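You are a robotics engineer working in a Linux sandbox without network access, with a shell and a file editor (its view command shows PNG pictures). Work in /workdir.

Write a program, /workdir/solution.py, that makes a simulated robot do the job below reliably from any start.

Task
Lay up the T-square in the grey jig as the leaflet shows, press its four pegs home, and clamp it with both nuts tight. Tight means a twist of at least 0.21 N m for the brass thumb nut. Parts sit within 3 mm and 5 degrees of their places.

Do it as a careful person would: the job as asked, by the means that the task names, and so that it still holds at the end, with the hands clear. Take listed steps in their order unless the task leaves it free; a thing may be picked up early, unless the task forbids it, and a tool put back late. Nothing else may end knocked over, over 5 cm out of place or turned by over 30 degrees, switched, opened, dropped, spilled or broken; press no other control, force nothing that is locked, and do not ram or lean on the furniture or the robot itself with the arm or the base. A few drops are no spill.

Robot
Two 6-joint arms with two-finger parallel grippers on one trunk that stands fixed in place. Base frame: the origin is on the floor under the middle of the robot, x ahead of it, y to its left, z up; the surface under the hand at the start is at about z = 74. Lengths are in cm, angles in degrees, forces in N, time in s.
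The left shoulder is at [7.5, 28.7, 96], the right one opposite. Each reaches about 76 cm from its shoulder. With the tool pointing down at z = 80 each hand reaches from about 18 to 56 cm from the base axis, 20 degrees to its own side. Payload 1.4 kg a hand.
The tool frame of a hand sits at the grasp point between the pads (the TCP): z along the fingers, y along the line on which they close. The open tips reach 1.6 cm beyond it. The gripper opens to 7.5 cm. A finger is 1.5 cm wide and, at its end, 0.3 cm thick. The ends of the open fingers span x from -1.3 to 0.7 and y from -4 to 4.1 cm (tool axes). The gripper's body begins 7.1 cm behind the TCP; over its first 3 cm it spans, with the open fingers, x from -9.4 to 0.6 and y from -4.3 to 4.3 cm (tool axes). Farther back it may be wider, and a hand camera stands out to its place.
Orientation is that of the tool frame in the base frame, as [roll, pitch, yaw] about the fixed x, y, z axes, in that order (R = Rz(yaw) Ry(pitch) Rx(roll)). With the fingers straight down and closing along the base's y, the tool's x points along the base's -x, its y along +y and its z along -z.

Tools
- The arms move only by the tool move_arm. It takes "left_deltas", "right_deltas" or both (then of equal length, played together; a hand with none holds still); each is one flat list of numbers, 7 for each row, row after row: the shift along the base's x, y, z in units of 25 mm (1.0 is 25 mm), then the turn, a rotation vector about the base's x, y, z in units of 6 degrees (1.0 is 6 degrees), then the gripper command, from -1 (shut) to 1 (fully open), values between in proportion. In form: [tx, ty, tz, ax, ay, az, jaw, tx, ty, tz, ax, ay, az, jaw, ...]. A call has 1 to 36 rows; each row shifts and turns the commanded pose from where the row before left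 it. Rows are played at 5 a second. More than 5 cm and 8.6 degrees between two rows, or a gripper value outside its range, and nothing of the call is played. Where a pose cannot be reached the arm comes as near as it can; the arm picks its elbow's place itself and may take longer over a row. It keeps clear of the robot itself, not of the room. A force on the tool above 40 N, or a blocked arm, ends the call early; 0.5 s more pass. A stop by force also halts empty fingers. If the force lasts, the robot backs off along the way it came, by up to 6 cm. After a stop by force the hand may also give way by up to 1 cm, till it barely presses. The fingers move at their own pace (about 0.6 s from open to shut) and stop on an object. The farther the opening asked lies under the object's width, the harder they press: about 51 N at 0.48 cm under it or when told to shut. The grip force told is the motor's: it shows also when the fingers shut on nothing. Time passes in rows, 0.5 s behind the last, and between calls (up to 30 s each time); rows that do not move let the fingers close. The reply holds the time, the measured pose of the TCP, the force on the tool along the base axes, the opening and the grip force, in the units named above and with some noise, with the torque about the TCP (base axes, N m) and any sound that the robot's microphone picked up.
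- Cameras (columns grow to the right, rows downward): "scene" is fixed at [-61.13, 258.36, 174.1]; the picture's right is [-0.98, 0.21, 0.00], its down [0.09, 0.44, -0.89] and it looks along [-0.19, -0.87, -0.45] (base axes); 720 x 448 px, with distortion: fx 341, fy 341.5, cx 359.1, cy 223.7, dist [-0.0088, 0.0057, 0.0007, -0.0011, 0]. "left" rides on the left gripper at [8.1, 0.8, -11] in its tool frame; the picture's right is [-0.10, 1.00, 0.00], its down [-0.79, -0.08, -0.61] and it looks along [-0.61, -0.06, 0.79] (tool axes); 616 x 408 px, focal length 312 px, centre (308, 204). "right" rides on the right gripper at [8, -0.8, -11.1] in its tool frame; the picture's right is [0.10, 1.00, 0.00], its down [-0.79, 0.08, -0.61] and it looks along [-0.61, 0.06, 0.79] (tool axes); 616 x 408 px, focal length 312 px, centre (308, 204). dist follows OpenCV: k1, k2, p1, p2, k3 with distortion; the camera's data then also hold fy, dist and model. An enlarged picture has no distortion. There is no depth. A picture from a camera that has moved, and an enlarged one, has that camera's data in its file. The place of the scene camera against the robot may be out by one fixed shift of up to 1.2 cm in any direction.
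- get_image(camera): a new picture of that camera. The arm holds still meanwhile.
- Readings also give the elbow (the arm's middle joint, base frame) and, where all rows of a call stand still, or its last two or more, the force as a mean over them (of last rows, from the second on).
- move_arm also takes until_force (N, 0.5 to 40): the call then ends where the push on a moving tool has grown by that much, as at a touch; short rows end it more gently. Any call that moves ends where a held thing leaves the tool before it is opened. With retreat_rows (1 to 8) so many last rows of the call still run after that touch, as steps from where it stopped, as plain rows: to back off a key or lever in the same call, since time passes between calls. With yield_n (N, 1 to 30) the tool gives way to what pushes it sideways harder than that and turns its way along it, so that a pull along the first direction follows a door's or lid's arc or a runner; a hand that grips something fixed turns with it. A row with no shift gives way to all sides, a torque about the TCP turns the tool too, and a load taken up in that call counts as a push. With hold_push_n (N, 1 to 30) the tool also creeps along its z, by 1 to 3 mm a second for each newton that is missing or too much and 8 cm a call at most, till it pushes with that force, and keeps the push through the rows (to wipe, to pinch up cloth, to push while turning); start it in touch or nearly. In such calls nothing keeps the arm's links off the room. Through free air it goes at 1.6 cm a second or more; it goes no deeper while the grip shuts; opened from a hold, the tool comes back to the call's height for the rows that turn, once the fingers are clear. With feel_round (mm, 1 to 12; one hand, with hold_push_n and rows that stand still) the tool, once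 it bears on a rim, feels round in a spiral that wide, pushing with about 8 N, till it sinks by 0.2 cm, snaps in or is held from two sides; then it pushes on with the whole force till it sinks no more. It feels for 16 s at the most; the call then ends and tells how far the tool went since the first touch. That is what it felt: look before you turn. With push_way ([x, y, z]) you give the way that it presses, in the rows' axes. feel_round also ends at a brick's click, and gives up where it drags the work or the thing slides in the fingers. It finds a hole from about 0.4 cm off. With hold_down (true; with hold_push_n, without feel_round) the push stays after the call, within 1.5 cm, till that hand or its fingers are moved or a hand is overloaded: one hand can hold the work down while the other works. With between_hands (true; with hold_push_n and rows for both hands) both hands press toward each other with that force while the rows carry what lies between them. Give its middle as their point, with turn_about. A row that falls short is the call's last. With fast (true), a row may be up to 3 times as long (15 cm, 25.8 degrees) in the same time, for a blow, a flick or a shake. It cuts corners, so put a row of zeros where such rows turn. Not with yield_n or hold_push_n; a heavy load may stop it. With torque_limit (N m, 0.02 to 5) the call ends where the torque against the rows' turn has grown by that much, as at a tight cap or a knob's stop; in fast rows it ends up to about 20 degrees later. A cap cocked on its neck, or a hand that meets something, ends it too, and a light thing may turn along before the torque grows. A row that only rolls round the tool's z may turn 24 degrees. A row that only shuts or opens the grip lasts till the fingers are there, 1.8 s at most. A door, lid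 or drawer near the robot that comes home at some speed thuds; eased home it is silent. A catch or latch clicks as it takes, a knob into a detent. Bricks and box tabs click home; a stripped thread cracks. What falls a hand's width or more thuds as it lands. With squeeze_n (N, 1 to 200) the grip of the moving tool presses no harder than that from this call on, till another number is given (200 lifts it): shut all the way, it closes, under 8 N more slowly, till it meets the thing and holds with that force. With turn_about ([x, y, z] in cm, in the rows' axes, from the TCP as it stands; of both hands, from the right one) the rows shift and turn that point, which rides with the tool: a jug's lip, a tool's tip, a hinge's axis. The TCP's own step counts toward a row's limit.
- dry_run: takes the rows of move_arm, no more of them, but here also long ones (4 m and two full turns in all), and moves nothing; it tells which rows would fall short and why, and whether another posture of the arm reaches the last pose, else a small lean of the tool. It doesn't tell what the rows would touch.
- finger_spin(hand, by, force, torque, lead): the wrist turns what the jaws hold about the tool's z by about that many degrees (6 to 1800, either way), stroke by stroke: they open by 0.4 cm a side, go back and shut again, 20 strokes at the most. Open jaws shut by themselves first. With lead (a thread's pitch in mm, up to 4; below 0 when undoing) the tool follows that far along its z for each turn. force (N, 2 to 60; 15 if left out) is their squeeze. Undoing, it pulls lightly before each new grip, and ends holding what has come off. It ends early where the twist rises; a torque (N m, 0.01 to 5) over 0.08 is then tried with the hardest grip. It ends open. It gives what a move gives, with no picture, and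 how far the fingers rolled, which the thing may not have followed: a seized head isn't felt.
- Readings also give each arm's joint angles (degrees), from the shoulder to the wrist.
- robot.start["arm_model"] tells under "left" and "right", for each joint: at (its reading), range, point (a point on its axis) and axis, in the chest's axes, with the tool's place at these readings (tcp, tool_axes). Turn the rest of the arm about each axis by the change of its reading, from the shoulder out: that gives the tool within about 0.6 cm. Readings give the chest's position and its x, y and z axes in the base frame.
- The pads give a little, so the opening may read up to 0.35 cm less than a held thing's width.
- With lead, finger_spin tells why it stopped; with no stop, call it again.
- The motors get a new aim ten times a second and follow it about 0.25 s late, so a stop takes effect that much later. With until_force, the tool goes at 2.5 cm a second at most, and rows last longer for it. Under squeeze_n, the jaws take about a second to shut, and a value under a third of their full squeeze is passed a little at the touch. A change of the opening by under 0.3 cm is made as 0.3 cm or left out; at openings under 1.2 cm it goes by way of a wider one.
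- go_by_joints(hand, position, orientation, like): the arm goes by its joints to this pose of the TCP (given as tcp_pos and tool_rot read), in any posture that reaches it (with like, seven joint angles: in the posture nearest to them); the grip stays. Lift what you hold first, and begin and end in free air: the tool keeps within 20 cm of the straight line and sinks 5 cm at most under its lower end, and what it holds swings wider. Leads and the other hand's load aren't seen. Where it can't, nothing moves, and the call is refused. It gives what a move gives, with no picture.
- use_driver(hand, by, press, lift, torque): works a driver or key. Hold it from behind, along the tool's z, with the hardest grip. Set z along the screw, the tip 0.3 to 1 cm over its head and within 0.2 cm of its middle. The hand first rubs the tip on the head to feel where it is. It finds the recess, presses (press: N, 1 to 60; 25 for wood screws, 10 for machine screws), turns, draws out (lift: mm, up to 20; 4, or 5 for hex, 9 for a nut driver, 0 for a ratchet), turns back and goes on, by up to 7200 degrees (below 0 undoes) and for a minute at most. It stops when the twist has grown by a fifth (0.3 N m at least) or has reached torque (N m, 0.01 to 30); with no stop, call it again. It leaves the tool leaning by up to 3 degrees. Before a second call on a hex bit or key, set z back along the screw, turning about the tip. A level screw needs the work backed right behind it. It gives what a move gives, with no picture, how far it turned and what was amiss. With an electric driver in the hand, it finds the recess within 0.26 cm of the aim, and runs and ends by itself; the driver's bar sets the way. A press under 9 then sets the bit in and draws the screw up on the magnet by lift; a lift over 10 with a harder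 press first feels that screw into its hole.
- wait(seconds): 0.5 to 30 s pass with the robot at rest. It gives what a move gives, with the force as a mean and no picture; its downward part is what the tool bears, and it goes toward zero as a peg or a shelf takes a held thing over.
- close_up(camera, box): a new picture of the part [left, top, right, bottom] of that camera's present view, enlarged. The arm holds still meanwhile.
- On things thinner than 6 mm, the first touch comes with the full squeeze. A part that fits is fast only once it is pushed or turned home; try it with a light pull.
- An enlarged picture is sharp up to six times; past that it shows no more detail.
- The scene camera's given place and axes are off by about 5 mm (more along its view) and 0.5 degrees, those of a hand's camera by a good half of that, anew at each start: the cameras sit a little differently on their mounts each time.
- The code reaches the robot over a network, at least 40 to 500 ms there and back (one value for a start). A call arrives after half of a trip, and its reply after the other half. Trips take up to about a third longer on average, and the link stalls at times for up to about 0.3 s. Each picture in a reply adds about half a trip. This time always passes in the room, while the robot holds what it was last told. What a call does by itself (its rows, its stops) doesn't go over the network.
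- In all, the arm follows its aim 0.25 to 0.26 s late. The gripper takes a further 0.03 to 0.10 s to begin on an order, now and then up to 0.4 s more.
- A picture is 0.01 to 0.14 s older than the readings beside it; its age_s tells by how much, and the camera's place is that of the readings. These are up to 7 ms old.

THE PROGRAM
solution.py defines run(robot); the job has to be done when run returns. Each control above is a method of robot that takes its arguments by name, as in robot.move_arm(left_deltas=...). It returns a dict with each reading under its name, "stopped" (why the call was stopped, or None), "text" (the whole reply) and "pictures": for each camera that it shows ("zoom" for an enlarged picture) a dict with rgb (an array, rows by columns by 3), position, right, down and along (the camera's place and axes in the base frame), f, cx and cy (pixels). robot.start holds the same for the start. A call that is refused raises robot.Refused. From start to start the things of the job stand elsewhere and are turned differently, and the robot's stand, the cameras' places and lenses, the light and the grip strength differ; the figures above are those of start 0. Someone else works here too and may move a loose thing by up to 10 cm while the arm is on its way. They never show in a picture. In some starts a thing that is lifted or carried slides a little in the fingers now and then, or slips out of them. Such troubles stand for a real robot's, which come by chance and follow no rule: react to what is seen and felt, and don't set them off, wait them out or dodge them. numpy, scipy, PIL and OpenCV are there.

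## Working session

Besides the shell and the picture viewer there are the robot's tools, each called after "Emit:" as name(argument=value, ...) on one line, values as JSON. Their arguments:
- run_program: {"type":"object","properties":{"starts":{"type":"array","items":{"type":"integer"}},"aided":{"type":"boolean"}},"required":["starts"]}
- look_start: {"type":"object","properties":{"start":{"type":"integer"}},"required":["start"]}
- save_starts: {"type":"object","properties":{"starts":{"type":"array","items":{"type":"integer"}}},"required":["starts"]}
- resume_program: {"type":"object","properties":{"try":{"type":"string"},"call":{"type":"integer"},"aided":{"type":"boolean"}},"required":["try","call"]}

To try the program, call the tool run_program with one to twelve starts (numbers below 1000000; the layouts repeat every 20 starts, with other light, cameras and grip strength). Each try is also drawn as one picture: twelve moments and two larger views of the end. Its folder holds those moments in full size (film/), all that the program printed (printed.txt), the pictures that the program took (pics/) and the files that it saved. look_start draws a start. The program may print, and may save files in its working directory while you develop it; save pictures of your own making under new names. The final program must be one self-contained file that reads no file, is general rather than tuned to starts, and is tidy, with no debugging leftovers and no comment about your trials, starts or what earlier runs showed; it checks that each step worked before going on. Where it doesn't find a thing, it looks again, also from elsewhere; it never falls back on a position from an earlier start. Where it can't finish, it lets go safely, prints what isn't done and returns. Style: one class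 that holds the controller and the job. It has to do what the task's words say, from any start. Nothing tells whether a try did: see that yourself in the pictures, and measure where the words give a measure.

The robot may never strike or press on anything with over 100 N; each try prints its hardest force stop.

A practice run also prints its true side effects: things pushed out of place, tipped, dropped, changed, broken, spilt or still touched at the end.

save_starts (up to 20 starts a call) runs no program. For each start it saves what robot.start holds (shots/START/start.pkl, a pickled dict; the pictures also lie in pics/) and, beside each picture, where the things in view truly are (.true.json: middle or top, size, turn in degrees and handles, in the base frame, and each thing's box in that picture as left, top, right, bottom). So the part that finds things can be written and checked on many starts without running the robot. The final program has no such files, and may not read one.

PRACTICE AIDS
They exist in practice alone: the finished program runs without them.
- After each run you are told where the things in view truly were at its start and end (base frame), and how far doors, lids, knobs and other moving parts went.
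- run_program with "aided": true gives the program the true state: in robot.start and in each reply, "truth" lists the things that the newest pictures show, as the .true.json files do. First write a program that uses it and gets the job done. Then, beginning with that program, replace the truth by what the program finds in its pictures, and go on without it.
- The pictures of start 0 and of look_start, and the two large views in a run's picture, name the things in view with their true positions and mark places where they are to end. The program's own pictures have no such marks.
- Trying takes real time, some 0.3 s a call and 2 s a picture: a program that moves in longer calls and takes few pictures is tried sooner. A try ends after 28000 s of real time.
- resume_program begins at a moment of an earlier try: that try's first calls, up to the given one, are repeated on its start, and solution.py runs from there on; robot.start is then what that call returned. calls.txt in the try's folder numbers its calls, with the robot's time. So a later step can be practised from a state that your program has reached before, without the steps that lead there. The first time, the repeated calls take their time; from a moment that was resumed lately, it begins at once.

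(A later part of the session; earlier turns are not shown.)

```bash
cd /workdir && cat src/e_ctrl.py src/f_survey.py
```

```text
class TSquareJob:
    """The controller for the two soft arms, and the job that they do."""

    def __init__(self, robot):
        self.robot, self.reply = robot, robot.start
        self.hands = [Record(side=side, arm=make_arm(robot.start["arm_model"][side], robot.start["chest position"]),
                             lag=np.array([-BAND, BAND]), jaw=1.0, held=None, grip=None, offsets=np.zeros(6),
                             base=np.eye(4), mount=None, aside=sign) for side, sign in (("left", 1), ("right", -1))]
        self.read(robot.start)
        for hand in self.hands:
            hand.aim, hand.sent = hand.angles.copy(), hand.reading
        self.jig = Record(kind="jig", shape=jig_shape(), pose=None)
        self.floor = TABLE + BOARD
        self.parts, self.fixtures = [], []

    # ------------------------------------------------------------ the controller

    def read(self, reply):
        """Takes over the readings; the finely read tool pose sharpens the joint angles."""
        self.reply = reply
        for hand in self.hands:
            axes = Rotation.from_euler("xyz", reply[hand.side + "_tool_rot"], degrees=True).as_matrix()
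            hand.reading = pose(reply[hand.side + "_tcp_pos"], axes)
            angles = np.array(reply[hand.side + "_joint angles"])[hand.arm.joints]
            tool, rates = forward(hand.arm, angles)
            weight = np.array([80, 80, 80, 1400, 1400, 1400])
            rates = np.vstack([rates * weight[:, None], 1600 * np.eye(6)])
            error = np.r_[gap(hand.reading, tool) * weight, np.zeros(6)]
            hand.angles = angles + np.degrees(np.linalg.lstsq(rates, error, rcond=None)[0])
            hand.width = reply[hand.side + "_grip_width"]
            hand.force, hand.torque = np.array(reply[hand.side + "_wrist_force"]), np.array(reply[hand.side + "_torque"])
            if hand.held:
                hand.held.pose = self.tool(hand) @ hand.grip

    def tool(self, hand, angles=None):
        """Where the tool truly is at these motor angles."""
        return hand.base @ forward(hand.arm, (hand.angles if angles is None else angles) + hand.offsets)[0]

    def solve(self, hand, goal, near=None):
        angles, room = inverse(hand.arm, inv(hand.base) @ goal, None if near is None else near + hand.offsets)
        angles = angles - hand.offsets
        return angles, min(room, (angles - hand.arm.limits[:, 0]).min(), (hand.arm.limits[:, 1] - angles).min())

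    def play(self, *plans, hold=1):
        """Sends each hand, given as (hand, aims), through its aims for the joints, one for each row."""
        sheets = {}
        for hand, aims in plans:
            rows = []
            for aim in aims:
                hand.aim = np.clip(aim, *(hand.arm.limits.T + [[0.5], [-0.5]]))
                for goal in between(hand.sent, forward(hand.arm, hand.aim)[0], 4.8, 8.4):
                    way, hand.sent = gap(goal, hand.sent), goal
                    rows.append([*way[:3] / 2.5, *np.degrees(way[3:]) / 6, hand.jaw])
            sheets[hand.side] = rows, [0] * 6 + [hand.jaw]
        count = max(len(rows) for rows, _ in sheets.values()) + hold
        for first in range(0, count, 36):
            self.read(self.robot.move_arm(**{
                side + "_deltas": np.ravel((rows + [still] * count)[:count][first:first + 36]).tolist()
                for side, (rows, still) in sheets.items()}))
            if self.reply["stopped"] or any("reach" in key for key in self.reply):
                self.recover([hand for hand, _ in plans])

    def recover(self, hands):
        """After a call that ended early, gives the hands a known aim where they stand."""
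        reason = self.reply["stopped"] or "a row fell short"
        for hand in hands:
            hand.aim = np.clip(hand.angles + hand.lag.mean(0), *(hand.arm.limits.T + [[0.5], [-0.5]]))
            hand.sent = forward(hand.arm, hand.aim)[0]
            self.read(self.robot.go_by_joints(
                hand=hand.side, position=hand.sent[:3, 3].tolist(), like=list(self.reply[hand.side + "_joint angles"]),
                orientation=Rotation.from_matrix(hand.sent[:3, :3]).as_euler("xyz", degrees=True).tolist()))
        raise RuntimeError(f"a move ended early: {reason}")

    def lead(self, hand, path, force=None):
        """Aims that draw the joints along a path against their friction, and that push with force."""
        steps = np.clip(np.diff([hand.angles, *path], axis=0) / 0.08, -1, 1)
        aims = path + hand.lag.mean(0) + steps * (hand.lag[1] - hand.lag[0]) / 2
        if force is not None:
            aims += [self.effort(hand, angles, force) for angles in path]
        return list(aims)

    def effort(self, hand, angles, force, torque=(0, 0, 0)):
        """How far the aims must lie ahead of the joints for the tool to give a force and a torque."""
        return forward(hand.arm, angles + hand.offsets)[1].T @ np.r_[force / 100, torque] / STIFFNESS

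    def trace(self, hand, goals, step=2.0, start=None):
        """The joint angles along straight ways through these tool poses."""
        path = [hand.angles if start is None else start]
        for goal in goals:
            for point in between(self.tool(hand, path[-1]), goal, step):
                angles, room = self.solve(hand, point, path[-1])
                if room < -6:
                    raise RuntimeError(f"the {hand.side} hand cannot get to {point[:3, 3].round(1)}")
                path.append(angles)
        return np.array(path[1:])

    def travel(self, hand, *goals, step=2.0, force=None):
        """Moves along straight ways, to within a few millimetres."""
        self.play((hand, self.lead(hand, self.trace(hand, goals, step), force)), hold=2)

    def relax(self, *hands):
        self.play(*[(hand, [hand.angles + hand.lag.mean(0)]) for hand in hands], hold=0)

    def settle(self, hand, want, rates, within):
        """Brings the joints to the wanted angles as finely as friction allows.

        rates turns the joints' errors into lengths that matter. A joint stops unevenly but then
        stays put, so each try backs off and runs up only those joints that promise the best result.
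        """
        rising = forward(hand.arm, want)[1][2]
        run_up = np.r_[1, -np.sign(rising[1:3]), -1, 1, 1]
        for attempt in range(10):
            error = rates @ (want - hand.angles)
            if norm(error) < within * (1 + 0.08 * attempt):
                return
            choices = []
            for used in grid(*[(0, 1)] * 6)[1:]:
                some = rates * used
                step = np.linalg.solve(some.T @ some + 1e-4 * np.eye(6), some.T @ error)
                choices.append((norm(error - some @ step) ** 2 + 0.25 * norm(some * SCATTER) ** 2, used, step))
            _, used, step = min(choices, key=lambda choice: choice[0])
            way = np.where(np.abs(step) > 1.0, np.sign(step), run_up)
            ahead, behind = np.where(way > 0, hand.lag[::-1], hand.lag)
            target, rest = hand.angles + step, hand.angles + step + hand.lag.mean(0)
            back = np.where(used & (np.abs(step) <= 1.0), target - way * RUN_UP + behind, rest - step)
            forth = np.where(used, target + ahead, rest)
            still = np.where(used, 0, hand.aim - rest) * (np.abs(hand.aim - rest) < 0.3 * BAND)
            self.play((hand, [aim + still for aim in (back, back, forth, forth, forth, rest)]), hold=0)
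            hand.lag[(way > 0).astype(int), np.arange(6)] += used * 0.4 * np.clip(target - hand.angles, -0.6, 0.6)

    def leverage(self, hand, angles, points, weights=(1, 1, 1), turns=3.0):
        """How far points that ride on the tool go, and how far it turns, per degree of each joint."""
        rates = forward(hand.arm, angles + hand.offsets)[1] * np.pi / 180
        arms = np.asarray(points) - self.tool(hand, angles)[:3, 3]
        moves = [(rates[:3] + np.cross(rates[3:].T, arm).T) * np.c_[list(weights)] / len(arms) ** 0.5 for arm in arms]
        return np.vstack(moves + [turns * rates[3:]])

    def set_jaw(self, width, *hands):
        for hand in hands:
            hand.jaw = float(np.clip(width / 3.75 - 1, -1, 1))
        self.play(*[(hand, []) for hand in hands], hold=3)

    # ------------------------------------------------------------ looking

    def gripper(self, hand):
        return Record(shape=gripper_shape(round(hand.width, 2)), pose=self.tool(hand), blur=0.2)

    def look(self, hand, *details):
        """A shot from the hand's camera, with an enlarged view of each set of points in details."""
        picture = self.robot.get_image(camera=hand.side)["pictures"][hand.side]
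        shot = Record(camera=self.tool(hand) @ hand.mount, views=[make_view(picture)], hand=hand,
                      angles=hand.angles.copy(), gripper=self.gripper(hand))
        for points in details:
            self.enlarge(shot, points)
        return shot

    def enlarge(self, shot, points):
        whole = shot.views[0]
        frame = np.array(whole.image.shape[1::-1])
        where = np.clip(pixels(whole, apply(inv(shot.camera), points)), 0, frame)
        size = frame * np.clip(((np.ptp(where, axis=0) + 16) / frame).max(), 1 / 5, 1 / 1.6)
        corner = np.clip((where.min(0) + where.max(0) - size) / 2, 0, frame - size)
        box = np.r_[corner, corner + size].round().astype(int).tolist()
        shot.views.append(make_view(self.robot.close_up(camera=shot.hand.side, box=box)["pictures"]["zoom"]))

    def find_mount(self, hand):
        """Measures how the camera sits on the hand, from the fingers in its picture."""
        picture = self.robot.start["pictures"][hand.side]
        hand.mount = inv(hand.reading) @ camera_of(picture)
        shot = Record(camera=self.tool(hand) @ hand.mount, views=[make_view(picture)], hand=hand)
        fingers = Record(shape=finger_edges(hand.width), pose=self.tool(hand))
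        tips = [apply(fingers.pose, grid((-3, 1), a * hand.width / 2 + span(0.8, 0.8), (-1.5, 1.8))) for a in (1, -1)]
        for points in tips:
            self.enlarge(shot, points)
        whole = Record(camera=shot.camera, views=shot.views[:1])
        field = edge_field(whole.views[0], np.zeros(whole.views[0].image.shape[:2], bool), 1.5)
        shifts = grid(span(0.8, 0.05), span(0.8, 0.05), [0]) @ shot.camera[:3, :3].T
        move = shift(*shifts[scan(whole, whole.views[0], field, *outline(fingers, shot.camera[:3, 3]), shifts).argmax()])
        for looks, reaches in ((whole, (4, 3, 3, 2, 2, 1.5)), (shot, (2, 1.5, 1.5, 1, 1))):
            move, met, _ = align([looks], [fingers], [], shot.camera, (0.25, 0.25, 0.25, 0.35, 0.35, 0.35), reaches, move)
        if met > 0.4:
            hand.mount = inv(fingers.pose) @ inv(move) @ shot.camera

    def spot_jig(self, shot):
        """The jig's pose as this shot alone shows it and its covariance, or None."""
        fits = []
        for rough in jig_by_colour(shot, [shot.gripper], self.floor):
            move, met, spread = align([shot], [Record(shape=self.jig.shape, pose=rough)], [shot.gripper], rough,
                                      (1, 1, 1, 4, 4, 4), (5, 4, 4, 3, 3, 2, 2, 1.5, 1.5, 1, 1))
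            if met > 0.55 and np.trace(spread[:3, :3]) < 0.15 ** 2 and lean_of(move @ rough) < 14:
                fits.append((met, move @ rough, spread))
        return max(fits, key=lambda fit: fit[0])[1:] if fits else None

    def calibrate(self, sightings):
        """Finds the joints' offsets that make all sightings of the jig agree, and the jig's pose."""
        mounts = [hand.mount for hand in self.hands]
        seen = [(shot, inv(shot.camera) @ found, inv(np.linalg.cholesky(spread + np.diag([0.1] * 3 + [0.003] * 3) ** 2)))
                for shot, found, spread in sightings]
        expected = np.tile([2, 2, 2, 3, 3, 4] + [0.3, 0.3, 0.5] + [0.006] * 3, 2)

        def misfit(values):
            self.jig.pose = flat(values[0], values[1], self.floor, values[2])
            for hand, mount, own in zip(self.hands, mounts, values[3:].reshape(2, -1)):
                hand.offsets, hand.base, hand.mount = own[:6], shift(*own[6:9]), twist(np.r_[0, 0, 0, own[9:]]) @ mount
            errors = [weight @ untwist(inv(self.jig.pose) @ self.tool(shot.hand, shot.angles) @ shot.hand.mount @ jig)
                      for shot, jig, weight in seen]
            return np.concatenate(errors + [values[3:] / expected])

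        first = sightings[0][1]
        start = np.r_[first[:2, 3], yaw_of(first), np.zeros(24)]
        return misfit(least_squares(misfit, start, x_scale=np.r_[1, 1, 1, expected], loss="soft_l1", f_scale=2).x)

    def survey(self):
        """Looks the work place over with both hands, finds the jig and calibrates the arms on it."""
        shots, sightings = [], []
        for hand in self.hands:
            self.find_mount(hand)
            hand.jaw = -1.0
            for x, y, z, heading, tilt in SURVEY:
                self.travel(hand, pointing((x, y * hand.aside - 6, z), heading * hand.aside, tilt), step=3)
                shots.append(self.look(hand))
                found = self.spot_jig(shots[-1])
                if found:
                    sightings.append((shots[-1], *found))
            self.travel(hand, pointing((36, 30 * hand.aside, 96), 0, 5), step=3)
        if any(sum(shot.hand is hand for shot, _, _ in sightings) < 2 for hand in self.hands):
            raise RuntimeError("the jig was not found")
        self.calibrate(sightings)
        for shot in shots:
            shot.gripper.pose = self.tool(shot.hand, shot.angles)
            shot.camera = shot.gripper.pose @ shot.hand.mount
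        return shots


    def find_parts(self, shots):
        """Finds the loose parts in the survey's shots, the big ones first."""
        area = (36, 82), (-54, 46)
        for kinds in (["stem"], ["bar"], ["dark cheek", "red cheek"], ["filler"] * 2, ["nut"] * 2, ["peg"] * 4):
            parts = [make_part(kind) for kind in kinds]
            if kinds[0] == "peg":
                found = search_pegs(shots, self.scene(), self.floor, area, len(parts))
            else:
                found = search(shots, self.scene(), parts[0], shift(z=self.floor + BATTEN * (kinds[0] != "nut")), area, len(parts))
            if found[-1][0] < (0.9 if kinds[0] == "peg" else 0.62):
                raise RuntimeError(f"a {kinds[0]} was not found")
            if "red cheek" in kinds:
                found.sort(key=lambda one: redness(shots, apply(one[1], grid(span(6, 1), (-1, 1), [0.8]))))
            for part, (_, where) in zip(parts, found):
                part.pose = where
                if part.kind == "peg":
                    self.fixtures.append(Record(kind="socket", shape=socket_shape(), pose=where))
            self.parts += parts
```

```bash
cd /workdir && cat src/g_move.py devhook.py exp.py; cat off.py vs.py last.py
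```

```text
    # ------------------------------------------------------------ following things

    def scene(self):
        return [self.jig] + self.parts + self.fixtures

    def put_jig(self, where):
        self.jig.pose = where
        for part in self.parts:
            if part.seat is not None:
                part.pose = where @ part.seat

    def track(self, shot, things, pivot, spread, shifts):
        """The move that takes things, as one body, to where the shot shows them, or None."""
        others, view = self.scene() + [shot.gripper], shot.views[0]
        points, along = map(np.vstack, zip(*[outline(thing, shot.camera[:3, 3], others) for thing in things]))
        seen = in_frame(view, pixels(view, apply(inv(shot.camera), points)))
        if seen.sum() < 12:
            return None
        field = edge_field(view, cover(shot, view, [shot.gripper]), 1.5)
        merit = scan(shot, view, field, *thin(points[seen], along[seen], 250), shifts @ pivot[:3, :3].T)
        merit = merit * (1 - 0.15 * (norm(shifts, axis=1) / (norm(shifts, axis=1).max() + 1e-9)) ** 2)
        move = shift(*pivot[:3, :3] @ shifts[merit.argmax()])
        for looks, reaches in ((Record(camera=shot.camera, views=[view]), (3, 2.5, 2, 2)), (shot, (2, 1.5, 1.5, 1, 1))):
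            move, met, _ = align([looks], things, others, pivot, spread, reaches, move)
        return move if met > 0.3 else None

    def see_jig(self, shot):
        self.put_jig(flat(*self.jig.pose[:2, 3], self.floor, yaw_of(self.jig.pose)))
        move = self.track(shot, [self.jig], self.jig.pose @ shift(0, HEAD / 2, BED), (0.7, 0.7, 0.3, 0.6, 0.6, 2),
                          grid(span(1.2, 0.1), span(1.2, 0.1), [0]))
        if move is None:
            raise RuntimeError("the jig is not where it was")
        self.put_jig(move @ self.jig.pose)

    def see_loose(self, shot, part, reach, lean=0.5):
        move = self.track(shot, [part], part.pose, (0.7, 0.7, 0.25, lean, lean, 3), grid(span(reach, 0.1), span(reach, 0.1), [0]))
        if move is None:
            raise RuntimeError(f"the {part.kind} is not where it was")
        part.pose = move @ part.pose

    def see_held(self, shot):
        hand, part = shot.hand, shot.hand.held
        pivot = self.tool(hand) @ shift(0.4, 0, 1.2)
        move = self.track(shot, [part], pivot, (0.3, 0.06, 0.2, 0.5, 2, 0.5), grid(span(0.6, 0.06), [0], span(0.3, 0.06)))
        if move is None:
            raise RuntimeError(f"the {part.kind} is not as it was in the fingers")
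        part.pose = move @ part.pose
        hand.grip = inv(self.tool(hand)) @ part.pose

    # ------------------------------------------------------------ moving things

    def clearance(self, tool, width, things, load=()):
        """How far a hand with this opening, and its load, keep from things and from the board."""
        movers = [Record(shape=gripper_shape(round(width, 1), True), pose=tool), *load]
        lowest = min(apply(mover.pose, corners)[:, 2].min() for mover in movers for corners, _ in mover.shape.solids)
        return min([lowest - self.floor] + [apart(mover, thing) for mover in movers for thing in things])

    def raised(self, hand, angles, height):
        """These joint angles with the tool lifted by about so much, by the shoulder alone."""
        return angles + np.eye(6)[SHOULDER] * np.degrees(height / forward(hand.arm, angles)[1][2, SHOULDER])

    def route(self, hand, goal):
        """Goes up, across and down to a tool pose, as low as the things on the way allow."""
        last, room = self.solve(hand, goal)
        if room < -6:
            raise RuntimeError(f"the {hand.side} hand cannot get to {goal[:3, 3].round(1)}")
        here, things = self.tool(hand), [thing for thing in self.scene() if thing is not hand.held]
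        width = max(hand.width, 3.75 * (hand.jaw + 1))
        for height in min(here[2, 3], goal[2, 3]) + np.arange(0, 20, 1.0):
            corners = [self.raised(hand, angles, max(height - end[2, 3], 0)) for angles, end in ((hand.angles, here), (last, goal))]
            count = max(norm((goal - here)[:3, 3]) / 2.5, np.abs(corners[1] - corners[0]).max() / 6)
            across = np.linspace(*corners, int(count) + 2)
            tools = (self.tool(hand, angles) for angles in across)
            if all(self.clearance(tool, width, things, [placed(hand.held, tool @ hand.grip)] if hand.held else []) > 1.3
                   for tool in tools):
                break
        up, down = (np.linspace(a, b, int(np.abs(b - a).max() / 2) + 2)[1:] for a, b in ((hand.angles, corners[0]), (corners[1], last)))
        aims = self.lead(hand, np.vstack([up, across[1:], down]))
        for corner in (-len(down) - 1, len(up) - 1):
            aims.insert(corner, aims[corner])
        self.play((hand, aims), hold=2)

    def park(self, hand):
        self.route(hand, pointing((36, 30 * hand.aside, 94), 0, 5))

    def slide_jig(self, move):
        """Slides the jig over the board, holding it by the fences at its head and at its tail."""
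        goal = move @ self.jig.pose
        holds = tipped((-7.9, HEAD, 2.5), 0, 5), tipped((0, TAIL - 0.6, 2.5), 90, 14)
        for hand, hold in zip(self.hands, holds):
            hand.jaw = 1.0
            self.route(hand, shift(z=4) @ self.jig.pose @ hold)
            self.see_jig(self.look(hand))
            self.travel(hand, self.jig.pose @ hold, step=1)
        self.set_jaw(0, *self.hands)
        if any(abs(hand.width - 5.4) > 0.5 for hand in self.hands):
            raise RuntimeError("the jig's fences are not in the fingers")
        ends = [move @ self.tool(hand) for hand in self.hands]
        for pull in (3, 4, 5, 6):
            misses = [(end - self.tool(hand))[:3, 3] * (1, 1, 0) for hand, end in zip(self.hands, ends)]
            if norm(misses, axis=1).max() < 0.5:
                break
            plans = [(hand, self.lead(hand, self.trace(hand, [end], norm(miss) / 12 + 0.01), pull * miss / max(norm(miss), 0.5)))
                     for hand, end, miss in zip(self.hands, ends, misses)]
            self.play(*plans, hold=2)
        self.relax(*self.hands)
        self.set_jaw(7.5, *self.hands)
        self.put_jig(goal)
        for hand in self.hands[::-1]:
            self.travel(hand, shift(z=6) @ self.tool(hand))
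        self.see_jig(self.look(self.hands[0]))

    def ease(self, hand, part, where, grip, opening):
        """How comfortable a grip is with the part at this pose: one at best, below zero if unfit."""
        tool = where @ grip
        if abs(wrap(yaw_of(tool @ turn(Y, 180)) - bearing(hand.arm, tool[:3, 3]))) > 112:
            return -9
        room = self.solve(hand, tool)[1] / 15
        if room < 0:
            return room
        return min(room, self.clearance(tool, opening, [thing for thing in self.scene() if thing is not part]) / 0.6, 1)

    def choose_grip(self, part, seat):
        """The hand and grip that serve best both where the part lies and at its seat."""
        low, spots = GRIPS[part.kind]
        turns = [turn(Z, yaw) for yaw in np.arange(0, 360, part.period)]
        choices = []
        for hand in self.hands:
            for spot, tilt in grid(spots, np.arange(0, 45, 5)):
                grip = tipped((spot, 0, low), 0, tilt)
                eases = [[self.ease(hand, part, where @ way, grip, part.size[1] + gape) for way in turns]
                         for where, gape in ((part.pose, 1.8), (self.jig.pose @ seat, 0.8))]
                merit = np.max(eases, 1).min() - 0.002 * tilt - 0.02 * spots.index(spot)
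                choices.append((merit, hand, grip, *[turns[np.argmax(ease)] for ease in eases]))
        return max(choices, key=lambda choice: choice[0])

    def steepest(self, hand, place, heading, offset=shift(-0.66, 0, -1.6)):
        """The steepest tool pose within reach that lies by offset from a place: at first its finger tips."""
        tools = [pointing(place, heading, tilt) @ offset for tilt in range(10, 56)]
        return next((tool for tool in tools if self.solve(hand, tool)[1] > 10), tools[-1])

    def seek(self, hand, part):
        """Looks for a part round the place where it should be, from one side after another."""
        others, shots, middle = [thing for thing in self.scene() if thing is not part], [], part.pose[:3, 3]
        planes = [part.pose] + [flat(*middle[:2], self.floor + level) for level in (0, BATTEN)]
        area = np.outer((1, 1), (-1, 1)) * (12 + part.size[0] / 2)
        for aside in (0, -35, 35):
            self.route(hand, self.steepest(hand, middle, bearing(hand.arm, middle) + aside, shift(5, 0, -18)))
            shots.append(self.look(hand))
            merit, where = max((search(shots, others, part, plane, area, 1)[0] for plane in planes), key=lambda one: one[0])
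            move, met, _ = align(shots[-1:], [placed(part, where)], others + [shots[-1].gripper], where,
                                 (1, 1, 0.2, 0.3, 0.3, 3), (6, 5, 4, 3, 3, 2, 2, 1.5, 1.5, 1))
            print("   seek", merit, met, where[:3,3], (move @ where)[:3, 3], untwist(move @ where)[3:] * 57.3)
            if merit > 0.55 and met > 0.6:
                part.pose = move @ where
                return
        raise RuntimeError(f"the {part.kind} was not found")

    def press(self, hand, goal, force, step=0.35):
        """Goes slowly to a tool pose, and there builds up a push."""
        path = self.trace(hand, [goal], step)
        aims = self.lead(hand, path)
        self.play((hand, aims + [aims[-1] + self.effort(hand, path[-1], force * share) for share in np.linspace(0, 1, 5)]))

    def drag(self, hand, start, goal, push):
        """Presses the shut finger tips on something at one tool pose and draws it to another."""
        self.press(hand, start, -push * Z)
        for pull in (0.3, 0.7, 1.1):
            miss = (goal - self.tool(hand))[:3, 3] * (1, 1, 0)
            if norm(miss) > 0.25:
                self.travel(hand, goal, step=0.4, force=push * (pull * unit(miss) - Z))
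        self.relax(hand)
        self.travel(hand, shift(z=3) @ self.tool(hand), step=1)

    def pick(self, hand, part, grip):
        """Takes a part up, with the tool at this pose in the part's frame."""
        hand.jaw = (part.size[1] + 1.8) / 3.75 - 1
        self.route(hand, shift(z=3.5) @ part.pose @ grip)
        self.see_loose(self.look(hand), part, 1.2)
        self.travel(hand, shift(z=0.2) @ part.pose @ grip, step=0.8)
        tips = apply(self.tool(hand), grid((-3, 3), (-3, 3), [1.6]))
        self.see_loose(self.look(hand, tips), part, 0.4)
        want = self.solve(hand, part.pose @ grip, hand.angles)[0]
        self.settle(hand, want, self.leverage(hand, want, [tips.mean(0)], (0.4, 0.4, 1), 2), 0.08)
        askew = untwist(inv(self.tool(hand)) @ part.pose @ grip)
        self.set_jaw(0, hand)
        if not -0.5 < hand.width - part.size[1] < 0.3:
            raise RuntimeError(f"the {part.kind} is not between the fingers")
        hand.held, hand.grip, part.seat = part, twist(askew * (1, 0, 1, 0, 1, 0)) @ inv(grip), None
        self.travel(hand, shift(z=2.5) @ self.tool(hand), step=0.8)
        self.see_held(self.look(hand))

    def line_up(self, hand, entry, marks, within):
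        """Hovers where the shoulder alone, going down, takes the held part to a pose in the jig.

        marks are the points of the part that have to meet their guides. Returns the shoulder's way.
        """
        for attempt in range(6):
            want = self.solve(hand, self.jig.pose @ entry @ inv(hand.grip))[0]
            rates = self.leverage(hand, want, apply(self.jig.pose @ entry, marks))
            arc = rates[:, SHOULDER]
            way = arc @ rates @ (want - hand.angles) / (arc @ arc)
            rates = rates - 0.88 * np.outer(arc, arc @ rates) / (arc @ arc)
            want = self.raised(hand, want, 1.0)
            miss = norm(rates @ (want - hand.angles))
            if attempt > 1 and miss < within * (1 + 0.2 * attempt):
                return way
            if attempt == 0:
                self.route(hand, shift(z=0.3) @ self.tool(hand, want))
            else:
                self.settle(hand, want, rates, within)
            shot = self.look(hand, *[apply(hand.held.pose, mark + grid((-2, 2), (-3, 3), (-1.5, 1))) for mark in marks])
            self.see_held(shot)
            self.see_jig(shot)
        raise RuntimeError(f"the {hand.held.kind} could not be lined up")

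    def lower(self, hand, way, depth, push):
        """Enters by the shoulder alone, then goes straight down by depth and pushes."""
        entry = hand.angles + way * np.eye(6)[SHOULDER]
        self.play((hand, self.lead(hand, np.linspace(hand.angles, self.raised(hand, entry, -0.25), 6)[1:])), hold=2)
        self.press(hand, shift(z=-depth) @ self.tool(hand, entry), -push * Z, 0.25)

    def release(self, hand):
        part, hand.held = hand.held, None
        self.relax(hand)
        self.set_jaw(hand.width + 0.9, hand)
        part.seat = inv(self.jig.pose) @ part.pose
        self.travel(hand, shift(z=3) @ self.tool(hand), step=1)

import pickle, time, sys, base64, os
np.set_printoptions(precision=2,suppress=True,linewidth=170)
DEG=np.array([1,1,1,57.3,57.3,57.3])
class Tap:
    def __init__(s,robot,n=0): s.r=robot; s.start=robot.start; s.n=n; s.Refused=robot.Refused
    def __getattr__(s,name):
        def f(**k):
            r=getattr(s.r,name)(**k); s.n+=1
            if r.get('stopped'): print('   [stop]',s.n,r['stopped'])
            snd=[l for l in r['text'].split('\n') if 'sound' in l.lower() or 'heard' in l.lower() or 'micro' in l.lower()]
            if snd: print('   [snd]',s.n,snd)
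            return r
        return f
_mv=make_view
def make_view(p):
    v=_mv(p); v.rgb=p['rgb']; return v
_al=align
LAST={}
def align(*a,**k):
    r=_al(*a,**k); LAST['met'],LAST['cov']=r[1],r[2]; return r
def _slim(t): return Record(**{k:v for k,v in vars(t).items()})
_tr=TSquareJob.track
DUMP=True
def _track(s,shot,things,pivot,spread,shifts):
    LAST['met']=0;LAST['cov']=np.zeros((6,6))
    m=_tr(s,shot,things,pivot,spread,shifts)
    n=s.robot.n
    print(f'   see {n} {shot.hand.side[0]} {things[0].kind} met {LAST["met"]:.2f}',None if m is None else untwist(inv(pivot)@m@pivot)*DEG,'sd',np.sqrt(np.diag(LAST['cov']))[:3])
    if DUMP:
        fn=f'see_{n:04d}.pkl'
        rec=pickle.load(open(fn,'rb')) if os.path.exists(fn) else dict(camera=shot.camera,side=shot.hand.side,width=shot.hand.width,tool=shot.gripper.pose,views=[(cv2.imencode('.png',v.rgb)[1],v.focal,v.centre) for v in shot.views],fits=[])
        sc=s.scene()
        rec['fits'].append(dict(scene=[(t.kind,t.pose) for t in sc],things=[[i for i,t in enumerate(sc) if t is u][0] for u in things],move=m,pivot=pivot,spread=spread,shifts=shifts.astype('float16'),met=LAST['met']))
        pickle.dump(rec,open(fn,'wb'))
    return m
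TSquareJob.track=_track
def checkpoint(s,name):
    st={k:v for k,v in vars(s).items() if k not in('robot','reply')}
    pickle.dump((s.robot.n,st),open(f'ck_{name}.pkl','wb')); print('== checkpoint',name,'call',s.robot.n,'t',s.reply['t'])
def begin(robot):
    if STATE is None: return TSquareJob(Tap(robot))
    n,st=pickle.loads(base64.b64decode(STATE)); s=TSquareJob.__new__(TSquareJob); vars(s).update(st); s.robot=Tap(robot,n); s.reply=robot.start
    for t in s.parts:
        new=make_part(t.kind)
        for k,v in vars(new).items():
            if k in('shape','size','holes','period') or not hasattr(t,k): setattr(t,k,v)
    s.jig.shape=jig_shape()
    return s
def verbose(*names):
    for name in names:
        def mk(name,f):
            def g(s,*a,**k):
                n,t=s.robot.n,s.reply['t']; r=f(s,*a,**k); print(f'  {name} calls {n}-{s.robot.n} {s.reply["t"]-t:.0f}s',*([r] if isinstance(r,(float,bool,np.bool_)) else [])); return r
            return g
        setattr(TSquareJob,name,mk(name,getattr(TSquareJob,name)))
_ld=TSquareJob.lead; _pl=TSquareJob.play; LEADS={}; TRK=[]
def _lead(s,hand,path,force=None):
    a=_ld(s,hand,path,force); LEADS[hand.side]=(np.vstack([hand.angles,path]),a[-1],force is None); return a
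def _play(s,*plans,**k):
    _pl(s,*plans,**k)
    for h,aims in plans:
        l=LEADS.pop(h.side,None)
        if l and l[2] and len(aims) and np.allclose(aims[-1],l[1]):
            TRK.append((s.robot.n,h.side,l[0],l[1],h.angles.copy(),h.lag.copy(),h.held and h.held.kind)); pickle.dump(TRK,open('trk.pkl','wb'))
TSquareJob.lead=_lead; TSquareJob.play=_play
verbose('settle','pick','line_up','lower','slide_jig','route')
_pl2=TSquareJob.play
def pl(s,*p,**k):
    _pl2(s,*p,**k); h=p[0][0]; print('    play',s.robot.n,apply(s.tool(h),[.66,0,1.6]),h.force,h.torque)
def run(robot):
    s=begin(robot); L,R=s.hands
    st=s.parts[0]; R.jaw=-1
    st.pose=flat(71.4,-9.15,75.8,88)@shift(8.4,0,0)@turn(Z,-15)@turn(Y,-2.3)@shift(-8.4,0,0)
    s.seek(R,st)
    tail=apply(st.pose,[-12,0,.5]); now=yaw_of(st.pose)
    sw=now-66
    goal=np.array([62.8,-20.3,tail[2]]); print(tail,goal,sw)
    first=s.steepest(R,tail,10+sw/2); s.route(R,shift(z=2)@first)
    TSquareJob.play=pl
    last=s.steepest(R,goal,10-sw/2)
    s.press(R,first,-7*Z)
    s.travel(R,last,step=0.4,force=np.array([-1.5,0,-7]))
    s.relax(R); s.travel(R,shift(z=3)@s.tool(R),step=1)
    TSquareJob.play=_pl2
    st.pose=shift(*(goal-tail))@st.pose@shift(-12,0,0)@turn(Z,-sw)@shift(12,0,0)
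    s.seek(R,st); print(apply(st.pose,[-12,0,.5]))
    checkpoint(s,'raked')
    print([(t,round(float(s.ease(R,st,st.pose,tipped((-13,0,0.05),0,t),5.4)),2)) for t in range(20,45,3)])
    s.pick(R,st,tipped((-13,0,0.05),0,33))
    checkpoint(s,'stem_held')
    seat=flat(0,HEAD+1.9-14,3.55,90)
    way=s.line_up(R,shift(0,-2,FENCE-0.1-3.55)@seat,np.array([(-8,0,0),(12,0,0)]),0.06)
    checkpoint(s,'stem_up')
    s.lower(R,way,FENCE-0.1-3.55,2)
    shot=s.look(R); s.see_held(shot); s.see_jig(shot); print('seat err',untwist(inv(s.jig.pose@seat)@st.pose)*DEG)
    checkpoint(s,'stem_down')
import pickle,glob,sys,time
exec(compile(''.join(open(f).read() for f in sorted(glob.glob('/workdir/src/[a-h]_*.py'))),'all','exec'))
from show import sheet
np.set_printoptions(precision=2,suppress=True,linewidth=170)
DEG=np.array([1,1,1,57.3,57.3,57.3])
def load(fn):
    n,st=pickle.load(open(fn,'rb')); s=TSquareJob.__new__(TSquareJob); vars(s).update(st); return s
def part_of(s,k,i=0): return [p for p in s.parts if p.kind==k][i]
# python vs.py RUN n1,n2[:view] cols scale [raw]
from off import *
_sh={}
def shp(k):
    if k not in _sh: _sh[k]=jig_shape() if k=='jig' else socket_shape() if k=='socket' else make_part(k).shape
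    return _sh[k]
def loadsee(run,n):
    d=run if '_' in run else glob.glob(f'runs/{int(run):03d}_*')[0][5:]
    r=pickle.load(open(f'runs/{d}/see_{n:04d}.pkl','rb'))
    views=[]
    for b,f,c in r['views']:
        rgb=cv2.imdecode(b,1); v=make_view(dict(rgb=rgb,f=f,cx=c[0],cy=c[1])); v.rgb=rgb; views.append(v)
    shot=Record(camera=r['camera'],views=views,gripper=Record(shape=gripper_shape(round(r['width'],2)),pose=r['tool'],blur=.2))
    return r,shot
def overlay(shot,v,things,others,scale=1):
    im=cv2.resize((255*(v.rgb[:,:,::-1]/255.)**.75).astype('uint8'),None,fx=scale,fy=scale,interpolation=cv2.INTER_CUBIC)
    cols=((0,255,0),(255,0,255),(0,255,255),(255,255,0),(0,0,255))
    for i,t in enumerate(things):
        P,_=outline(t,shot.camera[:3,3],others); P=apply(inv(shot.camera),P)
        for a,b in pixels(v,P[P[:,2]>1]):
            if abs(a)+abs(b)<3000: cv2.circle(im,(int(((a+.5)*scale-.5)*16),int(((b+.5)*scale-.5)*16)),14,cols[i%5],-1,cv2.LINE_AA,4)
    return cv2.rotate(im,cv2.ROTATE_180)
if __name__=='__main__':
    ims=[];sc=float(sys.argv[4])
    for a in sys.argv[2].split(','):
        n,_,vi=a.partition(':'); r,shot=loadsee(sys.argv[1],int(n))
        scene=[Record(kind=k,shape=shp(k),pose=p) for k,p in r['fits'][-1]['scene']]; th=[]
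        for f in r['fits']:
            for i in f['things']:
                scene[i].pose=(np.eye(4) if f['move'] is None else f['move'])@f['scene'][i][1]; th.append(scene[i])
        for k in ([int(c) for c in vi] if vi else range(len(shot.views))):
            im=overlay(shot,shot.views[k],th if len(sys.argv)<6 else [],scene+[shot.gripper],sc); cv2.putText(im,f'{n}:{k}',(5,20),0,.6,(0,255,0),2); ims.append(im)
    sheet(ims,int(sys.argv[3]),'v/a.png',1)
import cv2,glob,sys,os
from show import sheet
d=sorted(glob.glob('/workdir/runs/*'))[-1] if sys.argv[1]=='-' else glob.glob(f'/workdir/runs/*{sys.argv[1]}*')[0]
fs=[f for f in sorted(glob.glob(d+'/pics/*.png'),key=lambda f:int(os.path.basename(f).split('_')[0])) if 'scene' not in f]
ims=[]
for f in eval('fs['+sys.argv[2]+']'):
    im=cv2.rotate(cv2.imread(f),cv2.ROTATE_180); cv2.putText(im,os.path.basename(f)[:-4],(5,25),0,.8,(0,255,0),2); ims.append(im)
sheet(ims,int(sys.argv[3]),'/workdir/v/a.png',float(sys.argv[4]))
```

```bash
cd /workdir; ls runs; ls start0/pics; cat runs/022_start7/printed.txt | head -120
```

```text
002_start1
003_start7
004_start7
005_start7
006_start7
007_start7
008_start7
009_start1
009_start2
009_start7
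010_start3
010_start4
011_start5
012_start11
012_start14
012_start15
012_start18
012_start6
012_start7
013_start7
014_start7
015_start7
016_start7
017_start7
018_start7
019_start7
020_start7
021_start7
022_start7
000_left.json
000_left.png
000_right.json
000_right.png
000_scene.json
000_scene.png
  route calls 91-92 2s
   seek 0.8804707527160645 0.7381423517294251 [69.66 -9.12 75.45] [69.56 -9.26 75.68] [ 1.75 -2.06 70.19]
[ 65.49 -20.56  75.65] [ 62.8  -20.3   75.65] 4.196284440487403
  route calls 93-94 7s
    play 95 [ 65.44 -20.7   75.55] [ 2.2 -1.1  8.2] [0.01 0.05 0.03]
    play 96 [ 63.26 -20.66  75.48] [ 2.4 -0.6  5.5] [ 0.03 -0.03  0.05]
    play 97 [ 63.63 -20.76  76.13] [-4.3 -0.4  0.7] [-0.01  0.02 -0.02]
    play 98 [ 62.03 -21.1   76.79] [-0.5 -0.6  0.9] [0.   0.01 0.  ]
  route calls 98-99 3s
   seek 0.9249860644340515 0.7984253180443739 [68.32 -9.5  75.67] [68.47 -9.51 75.66] [ 1.83 -2.   67.51]
[ 63.88 -20.61  75.63]
== checkpoint raked call 100 t 183.2
[(20, -0.77), (23, -0.61), (26, -0.45), (29, -0.29), (32, 0.36), (35, 0.36), (38, 0.36), (41, -0.05), (44, -1.27)]
  route calls 100-101 8s
   see 102 r stem met 0.85 [ 1.38 -0.05 -0.25 -0.06 -0.9   0.49] sd [0.11 0.02 0.06]
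   see 105 r stem met 0.83 [-0.87  0.15  0.01  0.09  0.89  0.03] sd [0.04 0.01 0.02]
  settle calls 105-115 21s
   see 118 r stem met 0.77 [-0.2   0.1   0.27 -0.03 -0.77  0.03] sd [0.07 0.03 0.12]
  pick calls 100-118 34s
== checkpoint stem_held call 118 t 217.6
  route calls 118-119 6s
   see 122 r stem met 0.72 [-0.31  0.14  0.5   0.41 -1.22  0.05] sd [0.02 0.01 0.03]
   see 122 r jig met 0.75 [-0.12 -0.   -0.01  0.36  0.37 -0.01] sd [0.01 0.04 0.02]
  settle calls 122-130 17s
   see 133 r stem met 0.74 [-0.07  0.    0.11  0.08 -0.21 -0.06] sd [0.02 0.01 0.03]
   see 133 r jig met 0.71 [ 0.04 -0.01  0.03  0.36  0.22 -0.09] sd [0.05 0.04 0.02]
  settle calls 133-134 3s
   see 137 r stem met 0.75 [-0.   -0.    0.01 -0.02  0.02  0.01] sd [0.02 0.01 0.03]
   see 137 r jig met 0.70 [-0.1   0.08  0.04  0.32  0.16  0.21] sd [0.05 0.04 0.02]
  settle calls 137-140 7s
   see 143 r stem met 0.74 [-0.   -0.    0.   -0.09  0.04  0.06] sd [0.02 0.01 0.03]
   see 143 r jig met 0.74 [ 0.12 -0.13  0.05  0.41  0.23 -0.16] sd [0.05 0.03 0.02]
  settle calls 143-146 7s
   see 149 r stem met 0.75 [-0.    0.   -0.   -0.    0.06  0.01] sd [0.02 0.01 0.03]
   see 149 r jig met 0.69 [-0.06  0.08  0.06  0.32  0.13  0.1 ] sd [0.05 0.04 0.02]
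  settle calls 149-150 3s
   see 153 r stem met 0.75 [-0.    0.    0.    0.04  0.02 -0.03] sd [0.02 0.01 0.03]
   see 153 r jig met 0.75 [ 0.07 -0.09  0.05  0.4   0.29 -0.14] sd [0.05 0.04 0.02]
Traceback (most recent call last):
  File "solution.py", line 1199, in run
    way=s.line_up(R,shift(0,-2,FENCE-0.1-3.55)@seat,np.array([(-8,0,0),(12,0,0)]),0.06)
  File "solution.py", line 1160, in g
    n,t=s.robot.n,s.reply['t']; r=f(s,*a,**k); print(f'  {name} calls {n}-{s.robot.n} {s.reply["t"]-t:.0f}s',*([r] if isinstance(r,(float,bool,np.bool_)) else [])); return r
                                  ~^^^^^^^^^^
  File "solution.py", line 1091, in line_up
    raise RuntimeError(f"the {hand.held.kind} could not be lined up")
RuntimeError: the stem could not be lined up
```

View /workdir/start0/pics/000_scene.png

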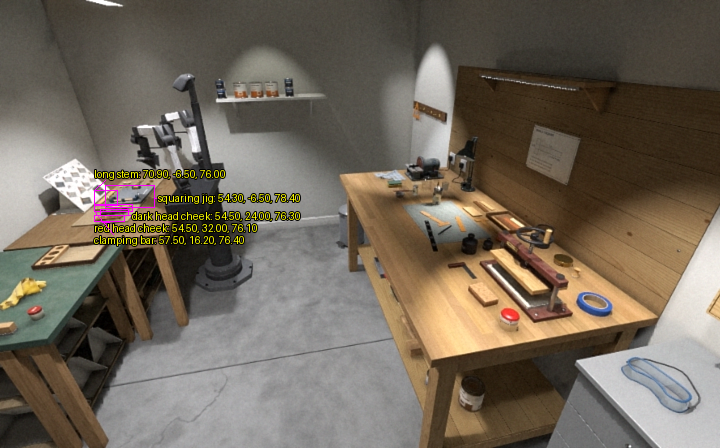

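```bash
cd /workdir && ls runs/022_start7 runs/022_start7/film | head -60; python vs.py 22 153:012,118:0 2 1.3
```

```text
runs/022_start7:
calls.txt
ck_raked.pkl
ck_stem_held.pkl
film
film.png
pics
printed.txt
see_0102.pkl
see_0105.pkl
see_0118.pkl
see_0122.pkl
see_0133.pkl
see_0137.pkl
see_0143.pkl
see_0149.pkl
see_0153.pkl
solution.py
trk.pkl

runs/022_start7/film:
00_162s.png
01_172s.png
02_183s.png
03_183s.png
04_193s.png
05_204s.png
06_216s.png
07_229s.png
08_241s.png
09_241s.png
10_255s.png
11_262s.png
```

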